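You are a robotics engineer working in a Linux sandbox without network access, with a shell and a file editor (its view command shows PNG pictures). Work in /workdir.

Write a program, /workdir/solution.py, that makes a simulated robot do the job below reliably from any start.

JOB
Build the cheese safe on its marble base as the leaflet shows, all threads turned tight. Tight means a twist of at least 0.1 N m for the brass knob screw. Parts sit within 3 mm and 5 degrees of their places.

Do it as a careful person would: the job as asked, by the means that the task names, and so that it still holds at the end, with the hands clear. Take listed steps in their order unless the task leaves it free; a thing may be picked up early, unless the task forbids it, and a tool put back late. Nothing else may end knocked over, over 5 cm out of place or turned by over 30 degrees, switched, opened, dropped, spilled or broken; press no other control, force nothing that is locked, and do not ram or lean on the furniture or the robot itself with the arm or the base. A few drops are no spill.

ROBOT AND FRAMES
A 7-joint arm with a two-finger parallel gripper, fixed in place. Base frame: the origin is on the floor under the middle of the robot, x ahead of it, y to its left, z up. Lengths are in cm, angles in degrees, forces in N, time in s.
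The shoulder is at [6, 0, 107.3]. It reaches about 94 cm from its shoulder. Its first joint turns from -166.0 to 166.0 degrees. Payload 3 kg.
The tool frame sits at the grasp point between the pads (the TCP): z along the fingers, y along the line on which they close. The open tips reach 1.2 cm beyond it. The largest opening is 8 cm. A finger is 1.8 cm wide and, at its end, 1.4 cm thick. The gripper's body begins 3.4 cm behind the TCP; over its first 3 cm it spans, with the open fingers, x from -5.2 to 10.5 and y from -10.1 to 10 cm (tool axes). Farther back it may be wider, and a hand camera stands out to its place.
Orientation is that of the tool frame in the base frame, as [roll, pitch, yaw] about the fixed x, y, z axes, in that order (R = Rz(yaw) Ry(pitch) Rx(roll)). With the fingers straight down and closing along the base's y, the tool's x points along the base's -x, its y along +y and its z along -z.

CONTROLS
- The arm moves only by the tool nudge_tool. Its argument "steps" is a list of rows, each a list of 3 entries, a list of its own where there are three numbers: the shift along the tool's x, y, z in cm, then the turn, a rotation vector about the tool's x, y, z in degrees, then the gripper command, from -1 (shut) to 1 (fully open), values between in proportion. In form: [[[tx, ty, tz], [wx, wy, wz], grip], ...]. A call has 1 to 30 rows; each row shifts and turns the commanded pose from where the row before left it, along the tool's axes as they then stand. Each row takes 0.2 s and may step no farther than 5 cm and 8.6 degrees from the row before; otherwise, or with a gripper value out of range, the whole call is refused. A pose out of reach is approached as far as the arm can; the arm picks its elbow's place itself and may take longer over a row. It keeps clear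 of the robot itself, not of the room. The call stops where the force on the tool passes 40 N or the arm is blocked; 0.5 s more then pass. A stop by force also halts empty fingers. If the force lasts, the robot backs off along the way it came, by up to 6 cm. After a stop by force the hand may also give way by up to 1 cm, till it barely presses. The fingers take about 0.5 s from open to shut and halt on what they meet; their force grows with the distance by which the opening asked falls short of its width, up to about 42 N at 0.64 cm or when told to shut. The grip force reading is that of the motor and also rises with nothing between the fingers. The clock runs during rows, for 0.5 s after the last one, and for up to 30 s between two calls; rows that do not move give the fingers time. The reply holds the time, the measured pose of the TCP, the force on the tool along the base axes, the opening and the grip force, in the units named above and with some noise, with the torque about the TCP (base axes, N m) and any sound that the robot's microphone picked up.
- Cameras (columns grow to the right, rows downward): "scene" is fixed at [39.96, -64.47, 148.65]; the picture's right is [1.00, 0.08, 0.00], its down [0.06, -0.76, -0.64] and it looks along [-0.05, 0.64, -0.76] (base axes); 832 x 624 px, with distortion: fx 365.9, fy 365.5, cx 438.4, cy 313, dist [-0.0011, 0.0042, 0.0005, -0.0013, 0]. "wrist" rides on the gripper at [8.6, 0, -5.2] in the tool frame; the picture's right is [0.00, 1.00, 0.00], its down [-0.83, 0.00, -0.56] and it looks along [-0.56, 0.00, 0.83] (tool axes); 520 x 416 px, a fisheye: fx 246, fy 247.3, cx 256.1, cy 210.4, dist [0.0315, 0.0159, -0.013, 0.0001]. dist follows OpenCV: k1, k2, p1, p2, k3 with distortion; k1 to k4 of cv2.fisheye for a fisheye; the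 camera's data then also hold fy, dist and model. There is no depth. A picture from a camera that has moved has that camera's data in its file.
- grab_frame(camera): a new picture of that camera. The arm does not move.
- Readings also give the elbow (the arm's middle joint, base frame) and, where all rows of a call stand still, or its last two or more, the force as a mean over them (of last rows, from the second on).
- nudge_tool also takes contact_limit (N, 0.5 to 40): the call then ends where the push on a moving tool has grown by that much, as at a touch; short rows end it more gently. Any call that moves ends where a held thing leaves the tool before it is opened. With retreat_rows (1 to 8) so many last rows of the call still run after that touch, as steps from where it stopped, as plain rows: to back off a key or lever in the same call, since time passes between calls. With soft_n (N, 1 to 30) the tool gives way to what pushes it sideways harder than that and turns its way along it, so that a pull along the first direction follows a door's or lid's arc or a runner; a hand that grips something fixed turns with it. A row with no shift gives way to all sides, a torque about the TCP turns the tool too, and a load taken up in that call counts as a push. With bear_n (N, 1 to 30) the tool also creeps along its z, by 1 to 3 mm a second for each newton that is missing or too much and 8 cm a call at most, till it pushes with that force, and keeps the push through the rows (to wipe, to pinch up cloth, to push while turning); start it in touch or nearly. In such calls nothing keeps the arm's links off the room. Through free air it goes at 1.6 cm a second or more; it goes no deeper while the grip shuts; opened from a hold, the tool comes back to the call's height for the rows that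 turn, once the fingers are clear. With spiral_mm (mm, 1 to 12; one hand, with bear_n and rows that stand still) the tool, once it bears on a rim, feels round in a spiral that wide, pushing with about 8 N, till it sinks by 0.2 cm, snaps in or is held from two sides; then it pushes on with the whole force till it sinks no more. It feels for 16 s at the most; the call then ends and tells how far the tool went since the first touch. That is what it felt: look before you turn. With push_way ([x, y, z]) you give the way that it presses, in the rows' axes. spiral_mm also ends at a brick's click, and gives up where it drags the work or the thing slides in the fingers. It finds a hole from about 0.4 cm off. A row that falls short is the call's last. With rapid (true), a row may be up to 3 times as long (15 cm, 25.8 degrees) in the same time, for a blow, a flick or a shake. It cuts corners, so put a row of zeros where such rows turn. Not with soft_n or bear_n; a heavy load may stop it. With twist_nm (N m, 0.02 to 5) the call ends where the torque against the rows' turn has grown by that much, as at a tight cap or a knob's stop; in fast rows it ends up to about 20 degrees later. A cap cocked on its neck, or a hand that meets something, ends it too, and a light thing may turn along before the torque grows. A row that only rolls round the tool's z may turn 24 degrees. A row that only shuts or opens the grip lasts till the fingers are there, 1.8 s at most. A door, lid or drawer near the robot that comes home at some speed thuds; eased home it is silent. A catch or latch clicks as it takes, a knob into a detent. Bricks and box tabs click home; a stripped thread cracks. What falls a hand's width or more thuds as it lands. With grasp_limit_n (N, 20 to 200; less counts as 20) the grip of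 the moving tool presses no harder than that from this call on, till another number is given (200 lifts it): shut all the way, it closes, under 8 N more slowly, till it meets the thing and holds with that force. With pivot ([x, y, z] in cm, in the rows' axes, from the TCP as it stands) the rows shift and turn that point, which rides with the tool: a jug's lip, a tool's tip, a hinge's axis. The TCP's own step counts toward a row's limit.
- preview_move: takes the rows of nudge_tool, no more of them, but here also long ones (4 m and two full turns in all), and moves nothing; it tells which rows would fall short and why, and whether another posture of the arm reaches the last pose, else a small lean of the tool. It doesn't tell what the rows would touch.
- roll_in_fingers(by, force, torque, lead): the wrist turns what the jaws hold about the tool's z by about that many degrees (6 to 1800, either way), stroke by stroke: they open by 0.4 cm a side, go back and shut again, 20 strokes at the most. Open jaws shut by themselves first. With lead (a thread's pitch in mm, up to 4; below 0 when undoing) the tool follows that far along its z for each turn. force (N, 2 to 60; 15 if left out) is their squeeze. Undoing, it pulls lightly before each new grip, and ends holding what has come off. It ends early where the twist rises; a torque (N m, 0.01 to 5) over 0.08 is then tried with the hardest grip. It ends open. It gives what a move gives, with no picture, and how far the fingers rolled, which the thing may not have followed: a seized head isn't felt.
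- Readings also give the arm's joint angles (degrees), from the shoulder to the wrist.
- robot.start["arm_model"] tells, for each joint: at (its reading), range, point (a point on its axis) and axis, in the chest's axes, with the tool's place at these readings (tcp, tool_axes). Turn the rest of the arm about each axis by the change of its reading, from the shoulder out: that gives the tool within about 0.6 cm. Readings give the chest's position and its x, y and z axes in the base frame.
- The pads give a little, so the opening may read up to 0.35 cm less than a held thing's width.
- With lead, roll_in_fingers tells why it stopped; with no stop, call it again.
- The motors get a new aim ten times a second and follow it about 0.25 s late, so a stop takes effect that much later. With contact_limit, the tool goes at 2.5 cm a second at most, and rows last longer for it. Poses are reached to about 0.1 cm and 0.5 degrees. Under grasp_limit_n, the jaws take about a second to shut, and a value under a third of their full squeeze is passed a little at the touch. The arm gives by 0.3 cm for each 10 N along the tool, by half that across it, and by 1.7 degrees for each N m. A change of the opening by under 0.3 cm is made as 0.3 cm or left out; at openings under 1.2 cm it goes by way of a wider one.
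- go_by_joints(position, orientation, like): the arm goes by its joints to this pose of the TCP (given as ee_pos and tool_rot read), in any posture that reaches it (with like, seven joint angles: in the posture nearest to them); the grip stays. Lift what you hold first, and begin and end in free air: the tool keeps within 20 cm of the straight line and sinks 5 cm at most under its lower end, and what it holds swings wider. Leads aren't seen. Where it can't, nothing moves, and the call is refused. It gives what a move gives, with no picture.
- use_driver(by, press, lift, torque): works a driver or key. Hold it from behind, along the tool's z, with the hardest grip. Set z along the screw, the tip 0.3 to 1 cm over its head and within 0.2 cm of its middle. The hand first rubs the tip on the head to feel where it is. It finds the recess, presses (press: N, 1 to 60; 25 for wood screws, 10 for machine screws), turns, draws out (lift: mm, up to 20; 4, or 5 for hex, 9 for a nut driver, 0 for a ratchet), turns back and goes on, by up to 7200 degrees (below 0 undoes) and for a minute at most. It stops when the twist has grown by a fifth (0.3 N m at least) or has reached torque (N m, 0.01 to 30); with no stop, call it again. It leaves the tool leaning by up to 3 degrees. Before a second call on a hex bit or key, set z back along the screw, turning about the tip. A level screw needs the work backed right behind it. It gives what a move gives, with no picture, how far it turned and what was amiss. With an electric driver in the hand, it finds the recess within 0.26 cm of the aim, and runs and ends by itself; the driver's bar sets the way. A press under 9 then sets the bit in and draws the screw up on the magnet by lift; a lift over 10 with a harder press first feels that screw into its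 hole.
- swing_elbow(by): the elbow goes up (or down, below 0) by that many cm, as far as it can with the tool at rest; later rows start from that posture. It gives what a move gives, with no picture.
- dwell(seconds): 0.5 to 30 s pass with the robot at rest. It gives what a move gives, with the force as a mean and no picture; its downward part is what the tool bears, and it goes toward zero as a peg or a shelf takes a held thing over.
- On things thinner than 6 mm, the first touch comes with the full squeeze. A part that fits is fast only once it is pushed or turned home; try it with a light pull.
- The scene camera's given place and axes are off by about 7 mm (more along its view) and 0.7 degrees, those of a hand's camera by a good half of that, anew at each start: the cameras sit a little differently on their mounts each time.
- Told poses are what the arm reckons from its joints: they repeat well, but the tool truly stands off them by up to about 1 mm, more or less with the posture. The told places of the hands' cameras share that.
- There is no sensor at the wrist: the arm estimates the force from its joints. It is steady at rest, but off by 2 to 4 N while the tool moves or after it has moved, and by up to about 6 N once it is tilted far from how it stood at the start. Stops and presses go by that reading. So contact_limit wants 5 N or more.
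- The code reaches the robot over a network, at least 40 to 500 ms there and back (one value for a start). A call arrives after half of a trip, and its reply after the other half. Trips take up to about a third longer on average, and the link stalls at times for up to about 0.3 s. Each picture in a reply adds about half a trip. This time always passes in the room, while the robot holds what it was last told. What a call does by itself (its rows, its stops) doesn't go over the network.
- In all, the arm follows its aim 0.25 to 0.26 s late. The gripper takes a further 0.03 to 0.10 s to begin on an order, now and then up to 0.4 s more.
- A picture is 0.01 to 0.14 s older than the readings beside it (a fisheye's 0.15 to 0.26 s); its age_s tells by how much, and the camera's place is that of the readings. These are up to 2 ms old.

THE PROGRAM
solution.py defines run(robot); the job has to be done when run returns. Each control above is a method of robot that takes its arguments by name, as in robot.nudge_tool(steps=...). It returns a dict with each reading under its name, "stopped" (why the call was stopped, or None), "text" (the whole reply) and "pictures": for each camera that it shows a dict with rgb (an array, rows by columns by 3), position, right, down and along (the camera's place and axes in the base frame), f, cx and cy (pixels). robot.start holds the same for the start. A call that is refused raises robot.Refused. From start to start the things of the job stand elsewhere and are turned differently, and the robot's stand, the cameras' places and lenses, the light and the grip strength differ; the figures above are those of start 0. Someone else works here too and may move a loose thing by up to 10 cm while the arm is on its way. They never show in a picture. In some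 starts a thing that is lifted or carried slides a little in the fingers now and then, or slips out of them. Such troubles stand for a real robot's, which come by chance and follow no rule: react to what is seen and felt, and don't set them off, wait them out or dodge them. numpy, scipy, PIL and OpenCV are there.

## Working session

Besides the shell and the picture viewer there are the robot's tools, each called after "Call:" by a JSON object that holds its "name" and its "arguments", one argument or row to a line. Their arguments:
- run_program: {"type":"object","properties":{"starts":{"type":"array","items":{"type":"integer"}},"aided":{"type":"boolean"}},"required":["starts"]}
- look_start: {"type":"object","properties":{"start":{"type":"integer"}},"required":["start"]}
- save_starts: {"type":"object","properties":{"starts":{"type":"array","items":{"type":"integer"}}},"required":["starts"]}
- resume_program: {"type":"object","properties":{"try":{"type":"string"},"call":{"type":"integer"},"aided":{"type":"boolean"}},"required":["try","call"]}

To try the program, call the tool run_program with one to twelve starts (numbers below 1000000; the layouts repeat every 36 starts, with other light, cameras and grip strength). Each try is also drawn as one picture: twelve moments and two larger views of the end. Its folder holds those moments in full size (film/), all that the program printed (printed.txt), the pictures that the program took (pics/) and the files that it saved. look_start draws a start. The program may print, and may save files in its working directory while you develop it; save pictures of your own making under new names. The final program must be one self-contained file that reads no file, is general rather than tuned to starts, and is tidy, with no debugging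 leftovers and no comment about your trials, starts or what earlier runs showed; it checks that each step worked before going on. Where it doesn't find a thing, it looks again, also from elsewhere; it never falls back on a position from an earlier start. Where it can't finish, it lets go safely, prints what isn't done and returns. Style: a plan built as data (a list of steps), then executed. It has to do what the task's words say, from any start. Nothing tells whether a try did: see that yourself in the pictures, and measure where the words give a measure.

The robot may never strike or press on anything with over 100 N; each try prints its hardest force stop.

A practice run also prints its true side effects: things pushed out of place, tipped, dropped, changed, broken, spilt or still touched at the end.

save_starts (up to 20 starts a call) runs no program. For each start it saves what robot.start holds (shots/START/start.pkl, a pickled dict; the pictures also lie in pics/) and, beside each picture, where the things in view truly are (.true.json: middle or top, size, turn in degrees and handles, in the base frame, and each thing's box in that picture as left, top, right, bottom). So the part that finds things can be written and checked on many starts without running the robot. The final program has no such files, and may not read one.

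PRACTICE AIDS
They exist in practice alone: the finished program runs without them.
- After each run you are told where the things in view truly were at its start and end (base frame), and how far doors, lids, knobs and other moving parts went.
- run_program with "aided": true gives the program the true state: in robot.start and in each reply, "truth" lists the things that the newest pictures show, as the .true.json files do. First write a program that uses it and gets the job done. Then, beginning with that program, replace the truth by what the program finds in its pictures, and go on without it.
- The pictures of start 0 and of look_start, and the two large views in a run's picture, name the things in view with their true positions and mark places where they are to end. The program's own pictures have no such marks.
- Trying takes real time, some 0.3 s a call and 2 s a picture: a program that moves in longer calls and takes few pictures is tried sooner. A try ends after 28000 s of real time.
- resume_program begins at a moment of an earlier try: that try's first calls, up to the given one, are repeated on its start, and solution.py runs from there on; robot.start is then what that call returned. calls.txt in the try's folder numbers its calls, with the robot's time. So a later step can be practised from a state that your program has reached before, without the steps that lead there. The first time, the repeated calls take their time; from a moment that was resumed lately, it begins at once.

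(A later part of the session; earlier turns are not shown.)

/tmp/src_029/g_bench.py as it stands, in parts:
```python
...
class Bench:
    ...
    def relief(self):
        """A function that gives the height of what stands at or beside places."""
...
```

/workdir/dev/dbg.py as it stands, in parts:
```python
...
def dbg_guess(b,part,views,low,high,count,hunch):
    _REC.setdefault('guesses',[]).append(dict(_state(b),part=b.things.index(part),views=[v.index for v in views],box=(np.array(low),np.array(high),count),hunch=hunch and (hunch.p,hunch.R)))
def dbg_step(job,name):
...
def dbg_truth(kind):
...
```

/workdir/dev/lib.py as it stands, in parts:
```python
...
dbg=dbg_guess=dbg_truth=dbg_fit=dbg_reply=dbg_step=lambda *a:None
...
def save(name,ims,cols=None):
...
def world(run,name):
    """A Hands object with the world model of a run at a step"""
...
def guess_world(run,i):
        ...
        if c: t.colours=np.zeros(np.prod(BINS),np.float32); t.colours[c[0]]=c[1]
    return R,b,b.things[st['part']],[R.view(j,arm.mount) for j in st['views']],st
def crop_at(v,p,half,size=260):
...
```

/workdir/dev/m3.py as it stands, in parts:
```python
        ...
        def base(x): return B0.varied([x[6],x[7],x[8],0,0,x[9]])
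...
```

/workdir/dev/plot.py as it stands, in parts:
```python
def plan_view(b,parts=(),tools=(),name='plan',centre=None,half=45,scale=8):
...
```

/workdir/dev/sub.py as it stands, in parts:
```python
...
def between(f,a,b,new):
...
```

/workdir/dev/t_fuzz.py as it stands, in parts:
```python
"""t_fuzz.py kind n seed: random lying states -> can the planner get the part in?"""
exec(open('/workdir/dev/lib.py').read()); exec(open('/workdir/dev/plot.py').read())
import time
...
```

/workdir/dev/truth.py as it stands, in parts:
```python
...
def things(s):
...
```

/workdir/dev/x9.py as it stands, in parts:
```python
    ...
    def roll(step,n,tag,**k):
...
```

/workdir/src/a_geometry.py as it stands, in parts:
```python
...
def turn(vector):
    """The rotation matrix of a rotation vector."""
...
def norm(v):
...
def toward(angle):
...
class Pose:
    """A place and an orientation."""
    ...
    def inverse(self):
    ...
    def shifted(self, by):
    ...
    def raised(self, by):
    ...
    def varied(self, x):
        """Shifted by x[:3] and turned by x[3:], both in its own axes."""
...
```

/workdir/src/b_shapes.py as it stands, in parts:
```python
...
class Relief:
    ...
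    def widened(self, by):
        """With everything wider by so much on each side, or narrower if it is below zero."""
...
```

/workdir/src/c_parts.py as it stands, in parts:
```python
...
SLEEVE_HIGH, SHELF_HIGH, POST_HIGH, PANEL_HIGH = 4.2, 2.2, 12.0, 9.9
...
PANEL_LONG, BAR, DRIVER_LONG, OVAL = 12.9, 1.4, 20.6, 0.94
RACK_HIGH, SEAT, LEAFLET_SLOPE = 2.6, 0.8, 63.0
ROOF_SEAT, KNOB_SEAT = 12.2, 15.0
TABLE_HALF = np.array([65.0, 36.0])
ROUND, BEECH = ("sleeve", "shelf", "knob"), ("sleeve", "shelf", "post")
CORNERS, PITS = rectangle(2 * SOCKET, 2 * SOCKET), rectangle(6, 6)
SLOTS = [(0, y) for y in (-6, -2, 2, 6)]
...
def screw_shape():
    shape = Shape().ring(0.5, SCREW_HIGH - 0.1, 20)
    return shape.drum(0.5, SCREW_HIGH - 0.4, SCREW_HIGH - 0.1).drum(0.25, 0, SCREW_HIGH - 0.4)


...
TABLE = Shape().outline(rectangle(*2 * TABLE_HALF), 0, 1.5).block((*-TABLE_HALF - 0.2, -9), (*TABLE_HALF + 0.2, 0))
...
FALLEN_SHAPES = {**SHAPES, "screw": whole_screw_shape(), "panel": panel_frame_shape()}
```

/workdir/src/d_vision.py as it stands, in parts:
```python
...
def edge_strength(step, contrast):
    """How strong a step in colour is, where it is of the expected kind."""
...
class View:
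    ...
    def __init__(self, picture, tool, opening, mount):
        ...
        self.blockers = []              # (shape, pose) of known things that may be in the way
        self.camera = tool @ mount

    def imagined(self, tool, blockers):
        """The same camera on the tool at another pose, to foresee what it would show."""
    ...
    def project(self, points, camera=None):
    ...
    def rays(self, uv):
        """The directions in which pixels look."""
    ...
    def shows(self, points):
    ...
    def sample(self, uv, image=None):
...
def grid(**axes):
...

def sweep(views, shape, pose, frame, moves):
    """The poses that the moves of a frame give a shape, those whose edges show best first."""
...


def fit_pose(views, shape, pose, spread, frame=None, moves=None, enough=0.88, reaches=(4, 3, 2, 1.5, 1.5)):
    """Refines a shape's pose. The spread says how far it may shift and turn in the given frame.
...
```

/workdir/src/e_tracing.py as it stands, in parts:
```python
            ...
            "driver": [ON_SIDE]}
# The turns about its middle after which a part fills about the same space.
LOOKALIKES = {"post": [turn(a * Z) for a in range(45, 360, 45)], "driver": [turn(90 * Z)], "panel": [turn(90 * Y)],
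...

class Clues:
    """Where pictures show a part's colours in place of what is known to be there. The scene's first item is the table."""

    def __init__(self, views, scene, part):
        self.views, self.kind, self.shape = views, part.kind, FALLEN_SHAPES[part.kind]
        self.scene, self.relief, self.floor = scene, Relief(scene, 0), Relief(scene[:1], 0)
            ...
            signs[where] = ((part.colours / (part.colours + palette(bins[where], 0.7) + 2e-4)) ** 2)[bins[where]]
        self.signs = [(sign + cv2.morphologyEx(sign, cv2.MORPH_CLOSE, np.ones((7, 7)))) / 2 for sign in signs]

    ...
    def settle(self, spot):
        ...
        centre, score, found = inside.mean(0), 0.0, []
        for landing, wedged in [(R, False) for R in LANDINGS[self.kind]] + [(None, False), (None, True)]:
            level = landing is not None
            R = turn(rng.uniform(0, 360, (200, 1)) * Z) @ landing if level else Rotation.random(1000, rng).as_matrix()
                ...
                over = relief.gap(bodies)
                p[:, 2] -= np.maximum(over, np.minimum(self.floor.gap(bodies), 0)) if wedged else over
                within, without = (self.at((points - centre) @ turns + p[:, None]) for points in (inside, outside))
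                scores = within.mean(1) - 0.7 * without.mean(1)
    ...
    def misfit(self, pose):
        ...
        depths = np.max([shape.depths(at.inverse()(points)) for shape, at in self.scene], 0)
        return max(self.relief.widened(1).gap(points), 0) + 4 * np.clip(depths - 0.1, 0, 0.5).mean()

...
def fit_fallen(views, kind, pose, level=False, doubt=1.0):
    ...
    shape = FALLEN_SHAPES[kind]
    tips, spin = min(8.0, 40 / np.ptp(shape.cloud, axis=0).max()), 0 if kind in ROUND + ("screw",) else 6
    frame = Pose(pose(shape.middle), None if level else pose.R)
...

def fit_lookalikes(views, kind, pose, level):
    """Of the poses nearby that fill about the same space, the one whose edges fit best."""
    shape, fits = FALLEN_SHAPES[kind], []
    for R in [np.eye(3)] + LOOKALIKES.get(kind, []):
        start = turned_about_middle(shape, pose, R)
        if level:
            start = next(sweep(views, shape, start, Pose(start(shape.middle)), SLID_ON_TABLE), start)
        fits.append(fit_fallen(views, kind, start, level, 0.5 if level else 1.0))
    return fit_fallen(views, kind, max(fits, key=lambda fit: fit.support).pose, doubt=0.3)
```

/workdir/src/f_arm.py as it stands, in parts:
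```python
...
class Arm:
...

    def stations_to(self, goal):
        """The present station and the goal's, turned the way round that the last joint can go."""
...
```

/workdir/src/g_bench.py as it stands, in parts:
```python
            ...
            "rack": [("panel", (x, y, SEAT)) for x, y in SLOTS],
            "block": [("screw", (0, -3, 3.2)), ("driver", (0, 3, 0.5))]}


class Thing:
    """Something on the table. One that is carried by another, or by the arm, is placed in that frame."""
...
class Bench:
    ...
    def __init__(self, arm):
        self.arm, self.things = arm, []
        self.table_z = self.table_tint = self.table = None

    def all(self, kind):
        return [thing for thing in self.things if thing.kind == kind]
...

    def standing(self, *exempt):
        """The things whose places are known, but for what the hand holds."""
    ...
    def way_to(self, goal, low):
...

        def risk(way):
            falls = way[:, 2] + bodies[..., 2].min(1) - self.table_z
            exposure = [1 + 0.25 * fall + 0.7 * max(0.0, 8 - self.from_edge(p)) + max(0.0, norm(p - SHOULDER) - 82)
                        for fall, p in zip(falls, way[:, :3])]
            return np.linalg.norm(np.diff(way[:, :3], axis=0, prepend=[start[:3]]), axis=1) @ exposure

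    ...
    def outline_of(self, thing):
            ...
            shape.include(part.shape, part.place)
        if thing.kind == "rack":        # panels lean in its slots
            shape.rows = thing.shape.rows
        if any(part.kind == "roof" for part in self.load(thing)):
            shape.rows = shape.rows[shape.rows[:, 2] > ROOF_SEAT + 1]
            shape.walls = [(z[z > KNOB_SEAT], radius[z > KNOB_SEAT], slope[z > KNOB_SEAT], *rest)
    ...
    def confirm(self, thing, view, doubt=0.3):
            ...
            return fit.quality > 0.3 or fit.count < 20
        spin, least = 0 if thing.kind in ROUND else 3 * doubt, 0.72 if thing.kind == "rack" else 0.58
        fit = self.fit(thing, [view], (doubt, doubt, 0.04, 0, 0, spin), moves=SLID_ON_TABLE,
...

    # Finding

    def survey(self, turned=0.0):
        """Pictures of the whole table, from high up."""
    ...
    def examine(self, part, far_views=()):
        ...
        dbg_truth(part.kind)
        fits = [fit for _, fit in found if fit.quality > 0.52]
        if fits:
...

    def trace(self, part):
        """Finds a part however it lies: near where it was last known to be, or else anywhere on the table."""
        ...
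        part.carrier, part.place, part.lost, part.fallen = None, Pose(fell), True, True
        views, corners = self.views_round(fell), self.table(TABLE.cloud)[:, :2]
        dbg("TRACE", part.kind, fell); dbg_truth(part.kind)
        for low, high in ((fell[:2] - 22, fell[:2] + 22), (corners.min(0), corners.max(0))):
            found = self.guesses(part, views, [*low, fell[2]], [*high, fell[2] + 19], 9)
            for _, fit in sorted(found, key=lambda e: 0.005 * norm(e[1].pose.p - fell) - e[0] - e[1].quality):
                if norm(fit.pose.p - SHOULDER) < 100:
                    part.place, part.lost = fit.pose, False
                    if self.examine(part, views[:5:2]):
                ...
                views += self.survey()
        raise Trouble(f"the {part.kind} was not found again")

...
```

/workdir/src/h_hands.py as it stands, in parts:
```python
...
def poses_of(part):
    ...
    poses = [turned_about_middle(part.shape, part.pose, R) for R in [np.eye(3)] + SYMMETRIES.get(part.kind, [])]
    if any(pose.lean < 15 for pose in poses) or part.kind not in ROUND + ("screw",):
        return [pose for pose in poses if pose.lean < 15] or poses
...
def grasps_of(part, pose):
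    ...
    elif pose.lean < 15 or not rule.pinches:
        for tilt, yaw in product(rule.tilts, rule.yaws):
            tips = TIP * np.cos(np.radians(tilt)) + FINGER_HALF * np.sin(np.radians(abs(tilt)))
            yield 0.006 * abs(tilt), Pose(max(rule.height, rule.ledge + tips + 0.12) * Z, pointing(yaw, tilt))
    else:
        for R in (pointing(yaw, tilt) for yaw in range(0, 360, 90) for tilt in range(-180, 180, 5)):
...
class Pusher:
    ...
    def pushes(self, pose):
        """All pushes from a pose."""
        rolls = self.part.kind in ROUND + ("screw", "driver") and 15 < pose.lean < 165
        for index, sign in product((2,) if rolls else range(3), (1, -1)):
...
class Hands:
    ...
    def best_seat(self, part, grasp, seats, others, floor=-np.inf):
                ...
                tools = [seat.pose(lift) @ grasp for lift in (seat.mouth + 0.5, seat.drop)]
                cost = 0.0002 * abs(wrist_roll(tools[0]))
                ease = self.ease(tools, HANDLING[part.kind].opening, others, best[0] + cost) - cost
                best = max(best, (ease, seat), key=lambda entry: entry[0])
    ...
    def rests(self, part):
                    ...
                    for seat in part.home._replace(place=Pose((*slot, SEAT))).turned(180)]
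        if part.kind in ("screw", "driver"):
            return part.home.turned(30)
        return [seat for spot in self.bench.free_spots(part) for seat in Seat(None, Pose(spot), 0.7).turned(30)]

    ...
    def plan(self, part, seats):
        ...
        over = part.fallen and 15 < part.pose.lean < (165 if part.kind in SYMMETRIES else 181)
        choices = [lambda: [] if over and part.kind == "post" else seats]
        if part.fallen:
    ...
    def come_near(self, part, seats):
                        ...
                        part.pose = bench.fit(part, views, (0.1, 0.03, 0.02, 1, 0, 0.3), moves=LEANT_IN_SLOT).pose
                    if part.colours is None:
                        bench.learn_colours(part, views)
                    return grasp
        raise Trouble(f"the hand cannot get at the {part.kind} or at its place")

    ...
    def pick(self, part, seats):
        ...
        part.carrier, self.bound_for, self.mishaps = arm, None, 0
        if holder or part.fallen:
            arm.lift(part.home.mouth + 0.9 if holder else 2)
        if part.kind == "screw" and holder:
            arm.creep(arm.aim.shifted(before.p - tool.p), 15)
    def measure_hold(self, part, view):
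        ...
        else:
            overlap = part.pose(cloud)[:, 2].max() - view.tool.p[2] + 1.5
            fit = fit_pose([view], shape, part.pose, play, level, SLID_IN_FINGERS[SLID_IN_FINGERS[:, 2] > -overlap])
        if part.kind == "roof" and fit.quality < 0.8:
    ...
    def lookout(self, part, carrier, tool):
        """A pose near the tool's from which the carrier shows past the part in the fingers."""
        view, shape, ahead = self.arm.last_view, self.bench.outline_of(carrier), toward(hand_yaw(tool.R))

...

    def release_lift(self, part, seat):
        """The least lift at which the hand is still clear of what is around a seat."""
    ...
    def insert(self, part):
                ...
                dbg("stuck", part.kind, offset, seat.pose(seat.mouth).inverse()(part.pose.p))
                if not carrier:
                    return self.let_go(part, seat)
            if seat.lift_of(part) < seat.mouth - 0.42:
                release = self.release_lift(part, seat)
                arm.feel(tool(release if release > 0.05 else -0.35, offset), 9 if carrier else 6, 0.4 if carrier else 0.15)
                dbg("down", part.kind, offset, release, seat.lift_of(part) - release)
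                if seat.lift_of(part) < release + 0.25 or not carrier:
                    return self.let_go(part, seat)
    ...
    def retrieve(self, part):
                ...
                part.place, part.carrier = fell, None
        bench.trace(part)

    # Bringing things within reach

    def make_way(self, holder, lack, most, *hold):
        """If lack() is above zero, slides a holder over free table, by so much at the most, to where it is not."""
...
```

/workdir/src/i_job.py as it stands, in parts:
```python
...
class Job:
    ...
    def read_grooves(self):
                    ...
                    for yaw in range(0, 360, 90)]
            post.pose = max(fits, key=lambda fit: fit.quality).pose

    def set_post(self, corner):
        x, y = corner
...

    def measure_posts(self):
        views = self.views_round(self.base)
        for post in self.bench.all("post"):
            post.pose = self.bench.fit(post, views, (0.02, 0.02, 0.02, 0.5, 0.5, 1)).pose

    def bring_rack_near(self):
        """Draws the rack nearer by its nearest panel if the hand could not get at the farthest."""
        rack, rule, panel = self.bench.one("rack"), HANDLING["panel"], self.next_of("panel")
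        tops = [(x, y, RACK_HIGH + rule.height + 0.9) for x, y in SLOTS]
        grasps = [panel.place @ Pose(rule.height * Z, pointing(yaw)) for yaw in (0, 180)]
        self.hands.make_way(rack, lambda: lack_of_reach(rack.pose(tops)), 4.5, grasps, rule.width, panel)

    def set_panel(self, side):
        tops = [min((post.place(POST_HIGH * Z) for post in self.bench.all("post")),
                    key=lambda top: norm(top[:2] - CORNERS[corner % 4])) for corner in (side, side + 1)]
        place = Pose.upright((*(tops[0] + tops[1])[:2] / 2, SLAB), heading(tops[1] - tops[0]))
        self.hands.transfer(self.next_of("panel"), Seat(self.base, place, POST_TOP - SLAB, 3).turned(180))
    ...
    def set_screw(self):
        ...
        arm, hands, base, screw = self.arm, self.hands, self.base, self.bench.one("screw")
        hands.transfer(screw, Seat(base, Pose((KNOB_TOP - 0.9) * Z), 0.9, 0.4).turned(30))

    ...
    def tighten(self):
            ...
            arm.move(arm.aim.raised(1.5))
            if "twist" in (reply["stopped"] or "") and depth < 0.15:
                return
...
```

```bash
cd /workdir; cat > /tmp/ed.py <<'EOF'
import sys; sys.path.insert(0,'dev'); from sub import *
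between('d_v','def sweep(','def fit_pose','''def edge_scorer(views, shape, pose, frame):
    """A function that tells how well a shape's edges show after each of some moves of a frame."""
    within, sights = frame.inverse() @ pose, []
    for view in views:
        points, _, normals, contrasts = view.sight(shape, pose)
        pick = np.random.default_rng(0).permutation(len(points))[:200 // len(views)]
        if len(pick):
            sights.append((view, within(points[pick]), normals[pick], contrasts[pick]))

    def scores(moves, width=1.5):
        turns, total = turn(moves[:, 3:]).transpose(0, 2, 1), np.zeros(len(moves))
        for view, points, normals, contrasts in sights:
            uv = view.project(frame(points @ turns + moves[:, None, :3]))
            strength = edge_strength(view.sample(uv + width * normals) - view.sample(uv - width * normals), contrasts)
            total += (strength ** 2 / (strength ** 2 + 15 ** 2)).sum(1)
        return total

    return scores


def sweep(views, shape, pose, frame, moves):
    """The poses that the moves of a frame give a shape, those whose edges show best first."""
    scorer = edge_scorer(views, shape, pose, frame)
    scores = np.concatenate([scorer(batch) for batch in np.array_split(moves, len(moves) // 1000 + 1)])
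    while scores.max() > 0:
        best = moves[scores.argmax()]
        yield frame.varied(best) @ frame.inverse() @ pose
        scores[(np.abs(moves - best) <= 0.21 * np.ptp(moves, axis=0)).all(1)] = 0


def climb(views, shape, pose, frame, size):
    """Breeds moves of a frame, of about the given size, toward the pose at which a shape's edges show best."""
    scorer, rng, best = edge_scorer(views, shape, pose, frame), np.random.default_rng(0), np.zeros((30, 6))
    for scale in np.geomspace(1, 0.12, 7):
        moves = np.vstack([best, np.tile(best, (19, 1)) + scale * np.array(size) * rng.normal(size=(570, 6))])
        best = moves[np.argsort(-scorer(moves, 1.5 + 1.5 * scale), kind="stable")[:30]]
    return frame.varied(best[0]) @ frame.inverse() @ pose


''')
between('e_tr','def fit_lookalikes',None,'''def fit_lookalikes(views, kind, pose, level):
    """Of the poses nearby that fill about the same space, the one whose edges fit best."""
    shape, fits = FALLEN_SHAPES[kind], []
    for R in [np.eye(3)] + LOOKALIKES.get(kind, []):
        start = turned_about_middle(shape, pose, R)
        frame = Pose(start(shape.middle), None if level else start.R)
        if level:
            start = next(sweep(views, shape, start, frame, SLID_ON_TABLE), start)
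        else:
            shift = min(0.5, 0.1 * np.ptp(shape.cloud, axis=0).max())
            start = climb(views, shape, start, frame, (shift, shift, shift, 5, 5, 10 * (kind not in SPINLESS)))
        fits.append(fit_fallen(views, kind, start, level, 0.5))
    return fit_fallen(views, kind, max(fits, key=lambda fit: fit.support).pose, doubt=0.3)


def turn_by_grooves(views, pose):
    """The quarter turn of an upright post after which its grooves lie where its top shows dark notches."""
    notches = pose([[POST_HIGH * Z + out * toward(yaw) + side * toward(yaw + 90)
                     for out in (0.68, 0.82, 0.95) for side in (-0.15, 0, 0.15)] for yaw in range(0, 360, 90)])
    brightness = sum((np.log(view.sample(view.project(notches)).sum(-1) + 10).mean(1) for view in views
                      if view.shows(pose([(POST_HIGH + 0.2) * Z]))[0]), np.zeros(4))
    return 90 * int((brightness + np.roll(brightness, -1)).argmin())
''')
sub('e_tr','0 if kind in ROUND + ("screw",) else 6','0 if kind in SPINLESS else 6')
sub('c_p','''ROUND, BEECH = ("sleeve", "shelf", "knob"), ("sleeve", "shelf", "post")
''','''SPINLESS, BEECH = ("sleeve", "shelf", "knob", "screw"), ("sleeve", "shelf", "post")
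''')
sub('h_h','part.kind not in ROUND + ("screw",)','part.kind not in SPINLESS')
sub('h_h','ROUND + ("screw", "driver")','SPINLESS + ("driver",)')
import re,glob
f=glob.glob('src/g_*')[0]; s=open(f).read(); s=re.sub(r'\bROUND\b','SPINLESS',s); open(f,'w').write(s)
EOF
python3 /tmp/ed.py; grep -n "\bROUND\b" src/*.py dev/dbg.py; python3 dev/t_guess.py 052_start17 0,1; sed -n 1,60p src/e_search.py
```

```text
0 [([14.6, 60.2, 80.8], 0), ([48.0, 52.3, 80.8], 0), ([21.5, 60.2, 80.9], 31), ([19.4, 63.9, 80.9], 11)]
      guess post (0.26, 0.9) 465 [21.479 60.218 80.846] 30.66 (0.44, 0.36, 0.9, 0.9)
      guess post (0.23, 0.89) 462 [21.475 60.219 80.85 ] 149.35 (0.36, 0.35, 0.35, 0.89)
      guess post (0.21, 0.39) 492 [23.712 62.686 76.316] 66.74 (0.31, 0.36, 0.27, 0.39)
      guess post (0.14, 0.49) 317 [48.162 39.827 91.335] 89.33 (0.42, 0.49, 0.46, -0.12)
  t34
1 [([14.6, 60.2, 80.8], 0), ([48.0, 52.3, 80.8], 0), ([21.5, 60.2, 80.9], 31), ([19.4, 63.9, 80.9], 11)]
      guess post (0.21, 0.89) 451 [21.491 60.209 80.866] 30.7 (0.34, 0.37, 0.89, 0.89, 0.89)
      guess post (0.19, 0.27) 369 [22.526 58.558 77.346] 89.92 (0.32, 0.27, 0.28, 0.33)
  t32
# ------------------------------------------------------------------------------------ search

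CELL = 0.25


def tints(rgb):
    """Brightness, greenness and blueness on a log scale, where light adds a constant to each."""
    red, green, blue = np.moveaxis(np.log(np.maximum(rgb, 0) + 6), -1, 0)
    return np.stack([(red + green + blue) / 3, green - red, blue - green], -1)


def materials(view, table_tint):
    """How much each pixel looks like each material, from 0 to 255, judged against the table's wood."""
    light, green, blue = np.moveaxis(tints(view.image) - table_tint, -1, 0)

    def ramp(value, low, high):
        return np.clip((value - low) / (high - low), 0, 1)

    lit = ramp(light, -1.3, -0.8)
    shares = {"white": lit * ramp(blue + green, 0.08, 0.2) * ramp(blue, 0.02, 0.1) * ramp(blue, 0.6, 0.45),
              "green": lit * ramp(green - 0.5 * blue, 0.14, 0.28),
              "orange": lit * ramp(blue + green, -0.3, -0.55),
              "blue": ramp(blue, 0.4, 0.6) * ramp(green, 0.1, 0.25),
              "dark": ramp(light, -0.45, -1.1),
              "beech": ramp(light, -0.3, 0) * ramp(green, -0.015, -0.05) * ramp(blue, -0.35, -0.2),
              "wood": lit * ramp(abs(blue), 0.16, 0.08) * ramp(abs(green), 0.12, 0.06),
              "light": ramp(light, -1.5, 1.5), "cool": ramp(blue, -0.6, 0.6)}
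    return {name: (255 * share).astype(np.uint8) for name, share in shares.items()}


def patch(outer, inner=0.0, at=((0, 0),)):
    """Points between two outlines about each centre; an outline is a radius or a rectangle's sides."""
    ticks = np.arange(-100, 101) * CELL
    points = np.stack(np.meshgrid(ticks, ticks), -1).reshape(-1, 2)

    def within(size):
        if np.isscalar(size):
            return np.linalg.norm(points, axis=1) < size
        return (np.abs(points) < np.array(size) / 2).all(1)

    return np.vstack([points[within(outer) & ~within(inner)] + centre for centre in at])


def leaflet_looks():
    looks = [("wood", 0, patch((40, 2), at=[(0, -2)]), 0.4), ("white", 0, patch((40, 2), at=[(0, -2)]), -0.6)]
    for z in (2.2, 4.5, 10.7):
        y = z / np.tan(np.radians(LEAFLET_SLOPE))
        looks += [("white", z, patch((41, 1.2), at=[(0, y)]), 0.2),
                  ("white", z, patch((2, 1.2), at=[(-19.5, y), (19.5, y)]), 0.15),
                  ("white", z, patch((2, 1.2), at=[(-23, y), (23, y)]), -0.15)]
    return looks


# For each thing: the turn after which it looks the same, the least score that counts as a find, and
# what it shows from above, as (material, height, points, weight).
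LOOKS = {
    "base": (90, 0.2, [("white", SLAB, patch((17.8, 17.8), 6.5), 0.9),
                        ("white", SLAB, patch((23, 23), (20, 20)), -0.9),
                        ("dark", SLAB, patch((1.6, 1.6), at=CORNERS), 0.3)]),
    "roof": (90, 0.5, [("green", ROOF_PLATE, patch((17.5, 17.5)), 1.0),
```

```bash
cd /workdir; cat > /tmp/ed.py <<'EOF'
import sys; sys.path.insert(0,'dev'); from sub import *
# --- novelty
sub('d_v','''        self.camera = tool @ mount
''','''        self.earlier = None             # a view from the same pose
        self.camera = tool @ mount
''')
sub('e_tr','class Clues:','''def novelty(view, distances):
    """From 0 to 1, how much each pixel differs from the earlier view, broad changes of the light aside."""
    height, width = distances.shape
    uv = np.stack(np.meshgrid(np.arange(width), np.arange(height)), -1).reshape(-1, 2)
    points = view.camera.p + view.rays(uv) * np.maximum(distances, 10).reshape(-1, 1)
    then = view.earlier.sample(view.earlier.project(points).reshape(height, width, 2))
    change = np.nan_to_num(np.log((view.image + 25) / (then + 25)))
    change -= (cv2.medianBlur(np.uint8(np.clip(128 + 200 * change, 0, 255)), 25) - 128.0) / 200
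    grey = change.mean(-1, keepdims=True)
    size = (grey[..., 0] ** 2 + 4 * ((change - grey) ** 2).sum(-1)) ** 2
    return size / (size + 0.2 ** 4)


class Clues:''')
between('e_tr','    """Where pictures show a part','        self.views, self.kind','''    """Where pictures show a part's colours in place of what is known to be there, or else something new.

    The scene's first item is the table.
    """

    def __init__(self, views, scene, part):
''')
sub('e_tr','''        self.signs = [(sign +''','''        signs = [novelty(view, distances) if view.earlier else sign
                 for view, distances, sign in zip(views, self.distances, signs)]
        self.signs = [(sign +''')
sub('e_tr','''        for landing, wedged in [(R, False) for R in LANDINGS[self.kind]] + [(None, False), (None, True)]:
''','''        for landing, sunk in [(R, 0) for R in LANDINGS[self.kind]] + HANGINGS.get(self.kind, []) + [(None, 0), (None, 12)]:
''')
sub('e_tr','''                p[:, 2] -= np.maximum(over, np.minimum(self.floor.gap(bodies), 0)) if wedged else over
''','''                p[:, 2] -= np.clip(0 if not level else np.inf, over, np.minimum(over + sunk, self.floor.gap(bodies)))
''')
sub('e_tr','''# The turns about its middle''','''HANGINGS = {"screw": [(UPRIGHT, SHANK)]}      # how a part may hang in a slot, and how deep
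# The turns about its middle''')
sub('e_tr','''        return max(self.relief.widened(1).gap(points), 0) + 4 * np.clip(depths - 0.1, 0, 0.5).mean()''',
'''        sunk = np.clip(depths - 0.1, 0, 0.5)[self.shape.cloud[:, 2] > (SHANK if self.kind == "screw" else -1)]
        return max(self.relief.widened(1).gap(points), 0) + 4 * sunk.mean()''')
sub('c_p','''RACK_HIGH, SEAT, LEAFLET_SLOPE = 2.6, 0.8, 63.0''','''RACK_HIGH, SEAT, SHANK, LEAFLET_SLOPE = 2.6, 0.8, 1.3, 63.0''')
sub('c_p','SCREW_HIGH - 0.4','SHANK',9)
# --- bench
sub('g_b','''        self.table_z = self.table_tint = self.table = None
''','''        self.table_z = self.table_tint = self.table = None
        self.memory = {}        # for a part, views of where it could fall
''')
sub('g_b','''        if thing.kind == "rack":        # panels lean in its slots''','''        if thing.kind in LOOSE_HOLDERS:''')
sub('g_b','0.72 if thing.kind == "rack" else 0.58','0.72 if thing.kind in LOOSE_HOLDERS else 0.58')
sub('g_b','''            "block": [("screw", (0, -3, 3.2)), ("driver", (0, 3, 0.5))]}
''','''            "block": [("screw", (0, -3, 3.2)), ("driver", (0, 3, 0.5))]}
LOOSE_HOLDERS = ("stand", "rack")       # what they hold may lean
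LEANT_IN_PIT = grid(rx=(13, 0.5), ry=(13, 0.5))
''')
sub('g_b','''    # Finding

''','''    def fit_lean(self, post, views):
        """Measures how a post leans in its pit or socket."""
        fit = self.fit(post, views, (0.08, 0.08, 0.03, 0.7, 0.7, 1), frame=post.pose.raised(0.7), moves=LEANT_IN_PIT,
                       enough=0.8)
        if fit.quality > 0.6:
            post.pose = fit.pose

    def mend_grooves(self, post, views):
        """Corrects which way an upright post's grooves are thought to face; tells whether that was needed."""
        for view in views:
            view.blockers = self.blockers(post, view.tool, post.pose.p)
        if post.pose.lean > 90:
            post.pose = turned_about_middle(post.shape, post.pose, UPSIDE_DOWN)
        yaw = turn_by_grooves(views, post.pose)
        dbg("grooves", yaw)
        post.pose = post.pose @ Pose(R=turn(yaw * Z))
        return yaw != 0

    # Finding

''')
between('g_b','        fits = [fit for _, fit in found if fit.quality > 0.52]','    def trace(','''        fits = [fit for _, fit in found if fit.quality > (0.35 if part in self.memory else 0.52)]
        if not fits:
            return False
        part.pose = max(fits, key=lambda fit: fit.support).pose
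        if part.kind == "post" and abs(part.pose.R[2, 2]) > 0.96:
            self.mend_grooves(part, views)
        for post in self.all("post"):
            if post.carrier and norm(post.pose.p - middle) < 14 and not self.roofed(post.carrier):
                self.fit_lean(post, views[:3])
        return True

    def memorise(self, part, points):
        """Takes pictures round some points, against which a tiny part will stand out if it falls there."""
        self.arm.grip(OPEN)
        self.memory[part] = [view for point in points for view in self.views_round(point)]
        for view in self.memory[part]:
            view.image[render(view, [(part.shape, part.pose)], 0.4)[1] == 0] = np.nan

    def look_again(self, earlier):
        view = self.look_from(earlier.tool)
        view.earlier = earlier
        return view

''')
between('g_b','        views, corners = self.views_round(fell)','        raise Trouble(f"the {part.kind} was not found again")','''        views = [self.look_again(view) for view in self.memory.get(part, [])] or self.views_round(fell)
        corners = self.table(TABLE.cloud)[:, :2]
        dbg("TRACE", part.kind, fell); dbg_truth(part.kind)
        for wide in (False, True):
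            low, high = (corners.min(0), corners.max(0)) if wide else (fell[:2] - 22, fell[:2] + 22)
            views += self.survey() if wide and part not in self.memory else []
            found = self.guesses(part, views, [*low, fell[2]], [*high, fell[2] + 19], 9)
            for score, fit in sorted(found, key=lambda entry: -merit(*entry)):
                if norm(fit.pose.p - SHOULDER) < 100 and (score > 0.2 or part not in self.memory):
                    part.place, part.lost = fit.pose, False
                    if self.examine(part, sorted(views, key=lambda view: norm(view.camera.p - fit.pose.p))[:3]):
                        return
                    part.place, part.lost = Pose(fell), True
''')
sub('g_b','''        dbg("TRACE", part.kind, fell); dbg_truth(part.kind)
''','''        dbg("TRACE", part.kind, fell); dbg_truth(part.kind)

        def merit(score, fit):
            return score + (0 if part in self.memory else fit.quality - 0.005 * norm(fit.pose.p - fell))

''')
sub('g_b','''    def standing(self, *exempt):''','''    def roofed(self, thing):
        return any(part.kind == "roof" for part in self.load(thing))

    def standing(self, *exempt):''')
sub('g_b','''        if any(part.kind == "roof" for part in self.load(thing)):
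            shape''','''        if self.roofed(thing):
            shape''')
sub('g_b','''        if any(part.kind == "roof" for part in self.load(thing)):
            looks''','''        if self.roofed(thing):
            looks''')
between('g_b','        def risk(way):','            return np.linalg.norm(np.diff','''        def risk(way):
            falls = way[:, 2] + bodies[..., 2].min(1) - self.table_z
            exposure = 1 + 0.25 * falls + 2 * (relief.at(way) > self.table_z + 0.5) + [
                0.7 * max(0.0, 8 - self.from_edge(p)) + max(0.0, norm(p - SHOULDER) - 82) for p in way[:, :3]]
''')
# --- hands
sub('h_h','''        for tilt, yaw in product(rule.tilts, rule.yaws):
            tips = TIP * np.cos(np.radians(tilt)) + FINGER_HALF * np.sin(np.radians(abs(tilt)))
            yield 0.006 * abs(tilt), Pose(max(rule.height, rule.ledge + tips + 0.12) * Z, pointing(yaw, tilt))
''','''        deepest = 0.4 * (part.kind == "screw" and part.fallen)      # it may stand free, on its tip
        for tilt, yaw, deeper in product(rule.tilts, rule.yaws, {0, deepest}):
            tips = TIP * np.cos(np.radians(tilt)) + FINGER_HALF * np.sin(np.radians(abs(tilt)))
            height = max(rule.height, rule.ledge + tips + 0.12) - deeper
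            yield 0.006 * abs(tilt) + deepest - deeper, Pose(height * Z, pointing(yaw, tilt))
''')
sub('h_h','''        if part.kind in ("screw", "driver"):
            return part.home.turned(30)
''','''        if part.kind == "screw":        # let go along one of the rack's slots, it comes to hang by its head
            heads = [self.bench.one("rack").pose @ Pose((x, y, RACK_HIGH + 0.5), turn(yaw * Z) @ turn(dip * Y))
                     for dip in (0, 35, 55, 75, 90) for yaw in (0, 180) for x in (0, -3.5, 3.5) for _, y in SLOTS]
            return [seat for head in heads for seat in Seat(None, head @ Pose(-1.45 * Z), 1.3, 0.5).turned(90)]
        if part.kind == "driver":
            return part.home.turned(30)
''')
sub('h_h','''over and part.kind == "post" else seats''','''over and part.kind in ("post", "screw") else seats''')
sub('h_h','''                cost = 0.0002 * abs(wrist_roll(tools[0]))
''','''                cost = 0.0002 * abs(wrist_roll(tools[0])) + 0.003 * seat.place.lean * (part.kind == "screw")
''')
sub('h_h','''                    if part.colours is None:
                        bench.learn_colours(part, views)
                    return grasp
''','''                    if part.kind == "post" and not part.fallen:
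                        bench.fit_lean(part, views)
                    if part.colours is None:
                        bench.learn_colours(part, views)
                    if planned.gap(part.pose)[1] < 4 or part.kind != "post":
                        return grasp
''')
sub('h_h','''        if holder or part.fallen:
            arm.lift(part.home.mouth + 0.9 if holder else 2)
''','''        if part.kind == "post" and 3 < min(part.pose.lean, 180 - part.pose.lean) < 45:      # it may stick in a pit
            arm.creep(arm.aim.shifted(2.3 * part.pose.R[:, 2] * np.sign(part.pose.R[2, 2])), 15)
        elif holder or part.fallen:
            arm.lift(part.home.mouth + 0.9 if holder else 2)
''')
between('h_h','        view, shape, ahead = self.arm.last_view','    def release_lift','''        view, shape = self.arm.last_view, self.bench.outline_of(carrier)

        def merit(pose):
            shown = view.imagined(pose, [(part.shape, pose @ part.place)]).sight(shape, carrier.pose)[0]
            awkward = spare_roll(pose) < 10 or spare_bend(pose) < 0
            return min(len(shown), 90) - norm(pose.p - tool.p) - 0.1 * pose.gap(tool)[1] - 99 * awkward

        turned = [Pose(tool.p, turn(yaw * Z) @ tool.R) for yaw in range(-135, 136, 45)]
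        return max((within_reach(pose.shifted(by * toward(hand_yaw(pose.R)))) for pose in turned
                    for by in range(3, 22, 3)), key=merit)

''')
sub('h_h','''                if not carrier:
                    return self.let_go(part, seat)
''','''                if not carrier:
                    return self.let_go(part, seat)
                if part.kind == "knob" and seat.lift_of(part) > seat.mouth - 0.42:
                    arm.feel_round(9)
                    offset = seat.pose().inverse()(part.pose.p) * (1, 1, 0)
                    dbg("spiral", offset, seat.lift_of(part))
''')
sub('h_h','''        bench.trace(part)
''','''        bench.trace(part)
        if part.kind == "screw":
            rack = bench.one("rack")
            self.see(rack, lambda: Pose(rack.pose.p, pointing(azimuth(rack.pose.p))))
''')
sub('f_a','''    def stations_to(''','''    def feel_round(self, force):
        """Bears down on what the tool touches, and feels in a spiral for where it sinks in."""
        self.follow([], bear_n=force, spiral_mm=5, push_way=(-self.pose.R[2]).tolist())

    def stations_to(''')
# --- job
sub('i_j','''            post.pose = max(fits, key=lambda fit: fit.quality).pose
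''','''            post.pose = max(fits, key=lambda fit: fit.quality).pose
            bench.mend_grooves(post, views)
''')
between('i_j','    def measure_posts','    def bring_rack_near','''    def measure_posts(self):
        """Measures how the posts lean, and sets one anew if its grooves do not face the other posts."""
        bench = self.bench
        for corner in CORNERS:
            if all(post.lost or post.carrier is not self.base or norm(post.place.p[:2] - corner) > 2
                   for post in bench.all("post")):
                self.set_post(corner)
        views = self.views_round(self.base)
        for post in bench.all("post"):
            post.pose = bench.fit(post, views, (0.02, 0.02, 0.02, 0.5, 0.5, 1), moves=LEANT_IN_HOLE, enough=0.75).pose
            if bench.mend_grooves(post, views):
                post.hand_to(None)
                post.fallen = True
                raise Trouble("a post is turned the wrong way")

''')
sub('i_j','''        hands.transfer(screw, Seat(base''','''        if screw not in self.bench.memory:
            self.bench.memorise(screw, [0.7 * screw.pose.p + 0.3 * base.pose.p, base.pose.p])
        hands.transfer(screw, Seat(base''')
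sub('i_j','and depth < 0.15:','and depth < 0.7:')
sub('h_h','''            overlap = part.pose(cloud)[:, 2].max() - view.tool.p[2] + 1.5
''','''            overlap = max(part.pose(cloud)[:, 2].max() - view.tool.p[2] + 1.5, 0)
''')
# --- dev
sub('dev/dbg.py','''views=[v.index for v in views],box''','''views=[v.index for v in views],earlier=[v.earlier and v.earlier.index for v in views],box''')
sub('dev/lib.py','''    return R,b,b.things[st['part']],[R.view(j,arm.mount) for j in st['views']],st''','''    V=[R.view(j,arm.mount) for j in st['views']]; part=b.things[st['part']]
    for v,e in zip(V,st.get('earlier',[])):
        if e is not None:
            v.earlier=R.view(e,arm.mount); b.memory[part]=[]; v.earlier.image[render(v.earlier,[(part.shape,part.home.pose())],.4)[1]==0]=np.nan
    return R,b,part,V,st''')
EOF
python3 /tmp/ed.py; python3 dev/build.py; cat dev/t_fuzz.py; cat dev/t_smoke.py | head -30
```

```text
"""t_fuzz.py kind n seed: random lying states -> can the planner get the part in?"""
exec(open('/workdir/dev/lib.py').read()); exec(open('/workdir/dev/plot.py').read())
import time
kind,n,seed=sys.argv[1],int(sys.argv[2]),int(sys.argv[3]); rng=np.random.default_rng(seed)
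RUNS=['025_start0','025_start12','025_start2','025_start4','025_start5','025_start6','025_start8','025_start9','029_start7','029_start10','029_start28','029_start29','028_start11']
STEP={'sleeve':['slide the sleeve'],'post':['set post 1','set post 2','set post 3','set post 4'],'panel':['slide in panel %d'%i for i in (1,2,3,4)],'knob':['put on the knob'],'screw':['run the screw'],'driver':['tighten'],'shelf':['slide the shelf']}[kind]
W={}; fails=[]; ok=0; npush=[]
def seats_for(b,step):
    base=b.one('base')
    if kind in ON_ROD: z,d=ON_ROD[kind]; return Seat(base,Pose(z*Z),ROD_TOP-z,d).turned(30)
    if kind=='post': x,y=CORNERS[int(step[-1])-1]; return [Seat(base,Pose.upright((x,y,.8),heading((-x,-y))-45),1.4)]
    if kind=='panel': i=int(step[-1])-1; return Seat(base,Pose.upright(7*toward(90*i+90)+2.2*Z,90*i),10.6,3).turned(180)
    if kind=='screw': return Seat(base,Pose(16.1*Z),.9,.4).turned(30)
    return Seat(b.one('block'),Pose((0,3,.5)),4,.5).turned(30)
while ok+len(fails)<n:
    run,step=rng.choice(RUNS),rng.choice(STEP)
    try: R,b,h=world(run,step)
    except IndexError: continue
    c=[p for p in b.all(kind) if p.carrier is not b.one('base') and not p.lost]
    if not c or any(t.carrier is b.arm for t in b.things): continue
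    p=min(c,key=lambda p:norm(p.pose.p-SHOULDER)); a,z=p.pose.p,b.one('base').pose.p
    if p.carrier: p.home=Seat(p.carrier,p.place,HOLDER_HIGH[p.carrier.kind]-p.place.p[2])
    p.hand_to(None); p.fallen=True; rel=Relief(b.scene(p),0)
    for k in range(300):
        at=a+rng.uniform(0,1)*(z-a)+rng.normal(size=3)*6
        Rm=turn(rng.uniform(0,360)*Z)@(turn(90*X) if kind!='shelf' and not(kind=='knob' and rng.random()<.6) else turn(180*X*rng.integers(2)))@turn((0 if kind=='panel' else 90*rng.integers(4))*Z)
        pose=Pose(at-Rm@p.shape.middle,Rm); H=rel.at(pose(p.shape.cloud)); lvl=H.max()
        if lvl<78.6 and lvl>70 and rel.widened(-1).at(at)>lvl-.1: break
    else: continue
    p.pose=pose.raised(lvl-pose(p.shape.cloud)[:,2].min()); first=p.pose; seats=seats_for(b,step); log=[]; t=time.time(); good=False
    try:
        for k in range(9):
            g=h.plan(p,seats)
            if not g: push=h.best_push(p,seats); p.pose=push.end; log.append('push%.0f'%norm(push.shift)); continue
            s=h.best_seat(p,g,h.goals,b.surroundings(p))[1]; log.append('t%.0f>%s'%(tilt_of(p.pose@g),s.carrier.kind if s.carrier else 'bed' if s.place.lean>20 else 'rest'))
            if s.carrier is seats[0].carrier: good=True; break
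            p.place,p.carrier,p.fallen=s.place,s.carrier,not s.carrier
    except Trouble as e: log.append('TROUBLE')
    if not good or '-v' in sys.argv: print('ok  ' if good else 'FAIL',len(fails),run,step,first(p.shape.middle).round(1),'lean %.0f r %.0f'%(first.lean,norm((first(p.shape.middle)-SHOULDER)[:2])),log,'%.0fs'%(time.time()-t),flush=True)
    npush.append(sum(l.startswith('push') for l in log))
    if good: ok+=1
    else:
        p.carrier=None; fails.append(label(plan_view(b,[p],half=35,scale=5)[0],len(fails)))
print(kind,'ok',ok,'of',n,'pushes',np.bincount(npush))
if fails: save('fuzz_'+kind,fails[:12],min(4,len(fails)))
exec(open('/workdir/dev/lib.py').read())
import time
def dbg(*a): print('   ',*a)
def prep(run,step,i):
    R,b,h=world(run,step); p=b.all('panel')[i]; p.fallen=True; p.lost=False; p.carrier=None
    used=[t.place.p for t in b.load(b.one('rack'))]
    slot=next(s for s in SLOTS if all(norm(np.array(s)-u[:2])>1 for u in used))
    p.home=Seat(b.one('rack'),Pose((*slot,SEAT)),RACK_HIGH-SEAT)
    return R,b,h,p
for run,step,i in (('029_start7','take the hand',0),('032_start2','end',3)):
    R,b,h,p=prep(run,step,i)
    seats=Seat(b.one('base'),Pose.upright(7*toward(0)+2.2*Z,90),10.6,3).turned(180)
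    for k in range(6):
        t=time.time(); g=h.plan(p,seats); print(run,'plan',g and (g.p,tilt_of(g)),'mid',p.pose(p.shape.middle),round(time.time()-t,1))
        if g:
            for w in h.way_in(p,p.pose,g)[1]: print('     ',w.p,w.R[:,2],w.R[:,1])
            break
        t=time.time(); push=h.best_push(p,seats); print('  push',push.cost,push.start.p,push.shift,round(time.time()-t,1)); p.pose=push.end
```

```bash
cd /workdir; python3 - <<'EOF'
import sys; sys.path.insert(0,'dev'); from sub import *
sub('dev/t_fuzz.py',"""RUNS=['025_start0',""","""RUNS=['052_start13','052_start14','052_start15','052_start16','052_start18','052_start22','051_start20','025_start0',""")
sub('dev/t_fuzz.py',"""            p.place,p.carrier,p.fallen=s.place,s.carrier,not s.carrier
""","""            p.place,p.carrier,p.fallen=s.place,s.carrier,not s.carrier
            if kind=='screw' and s.place(1.45*Z)[2]>76.5: log[-1]+='%.0f'%s.place.lean; p.place=Pose(s.place(1.45*Z)-1.8*Z)
""")
sub('dev/t_fuzz.py',"""        pose=Pose(at-Rm""","""        if kind=='screw': Rm=turn(rng.uniform(0,360)*Z)@(turn(77*X) if rng.random()<.75 else UPSIDE_DOWN)
        pose=Pose(at-Rm""")
sub('dev/t_fuzz.py',"if lvl<78.6 and lvl>70","if (lvl<78.6 or kind in('screw','knob') and lvl<88) and lvl>70")
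EOF
timeout 550 python3 dev/t_fuzz.py screw 14 1 -v
```

```text
ok   0 052_start13 run the screw [58.7 51.8 87.8] lean 77 r 74 ['t2>bed55', 't10>base'] 3s
ok   0 051_start20 run the screw [44.6 52.9 88.3] lean 180 r 66 ['t65>bed90', 't10>base'] 24s
ok   0 052_start18 run the screw [69.5 24.2 77. ] lean 77 r 68 ['t22>bed55', 't10>base'] 5s
FAIL 0 051_start20 run the screw [44.4 42.5 74.9] lean 180 r 57 ['TROUBLE'] 19s
ok   1 052_start14 run the screw [50.8 33.8 77.4] lean 180 r 56 ['t30>bed90', 't10>base'] 28s
ok   1 052_start14 run the screw [59.3 21.6 74.4] lean 77 r 57 ['t17>bed55', 't10>base'] 2s
ok   1 052_start15 run the screw [67.5 34.1 77.1] lean 77 r 70 ['t3>bed75', 't10>base'] 3s
FAIL 1 052_start15 run the screw [57.  28.4 74.9] lean 180 r 58 ['push1', 'push1', 'push1', 'push1', 'push1', 'push1', 'push1', 'push1', 'push1'] 414s
ok   2 052_start22 run the screw [49.9 15.2 74.4] lean 77 r 46 ['t2>bed55', 't10>base'] 2s
FAIL 2 052_start16 run the screw [67.  19.  74.8] lean 180 r 64 ['TROUBLE'] 10s
ok   3 052_start22 run the screw [54.5 12.6 74.4] lean 77 r 50 ['t2>bed55', 't10>base'] 4s
```

```bash
cd /workdir; cat > /tmp/a.py <<'EOF'
exec(open('/workdir/dev/lib.py').read()); exec(open('/workdir/dev/plot.py').read())
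import time
ims=[]
for run,at in (('051_start20',(44.4,42.5)),('052_start15',(57,28.4)),('052_start16',(67,19))):
    R,b,h=world(run,'run the screw'); p=b.one('screw'); p.hand_to(None); p.fallen=True
    p.pose=Pose((*at,b.table_z+1.6),UPSIDE_DOWN); ims.append(plan_view(b,[p],half=25,scale=8)[0])
    others=b.surroundings(p); best={}
    for pose in poses_of(p):
        for c,g in grasps_of(p,pose):
            t=round(tilt_of(pose@g)); o,way=h.way_in(p,pose,g); e=h.ease(way,o,others,best.get(t,-9)); best[t]=max(e,best.get(t,-9))
    print(run,{t:round(float(e),2) for t,e in sorted(best.items())},len(h.beds(p)))
save('t',ims)
EOF
python3 /tmp/a.py
```

```text
051_start20 {0: -1.12, 5: -0.9, 10: -0.34, 15: 0.02, 20: 0.23, 25: 0.14, 30: 0.11, 35: -0.34, 40: -0.78, 45: -0.48, 50: -0.8, 55: -0.98, 60: -1.31, 65: -1.53, 70: -1.77} 88
052_start15 {0: 1.0, 5: 1.0, 10: 1.0, 15: 1.0, 20: 1.0, 25: 1.0, 30: 1.0, 35: 0.28, 40: 0.04, 45: -0.11, 50: -0.11, 55: -0.13, 60: -0.39, 65: -0.95, 70: -1.54} 68
052_start16 {0: -0.52, 5: -0.68, 10: -0.87, 15: -0.85, 20: -1.08, 25: -1.23, 30: -1.27, 35: -1.29, 40: -1.31, 45: -1.32, 50: -1.38, 55: -1.62, 60: -1.78, 65: -2.51, 70: -2.83} 88
```

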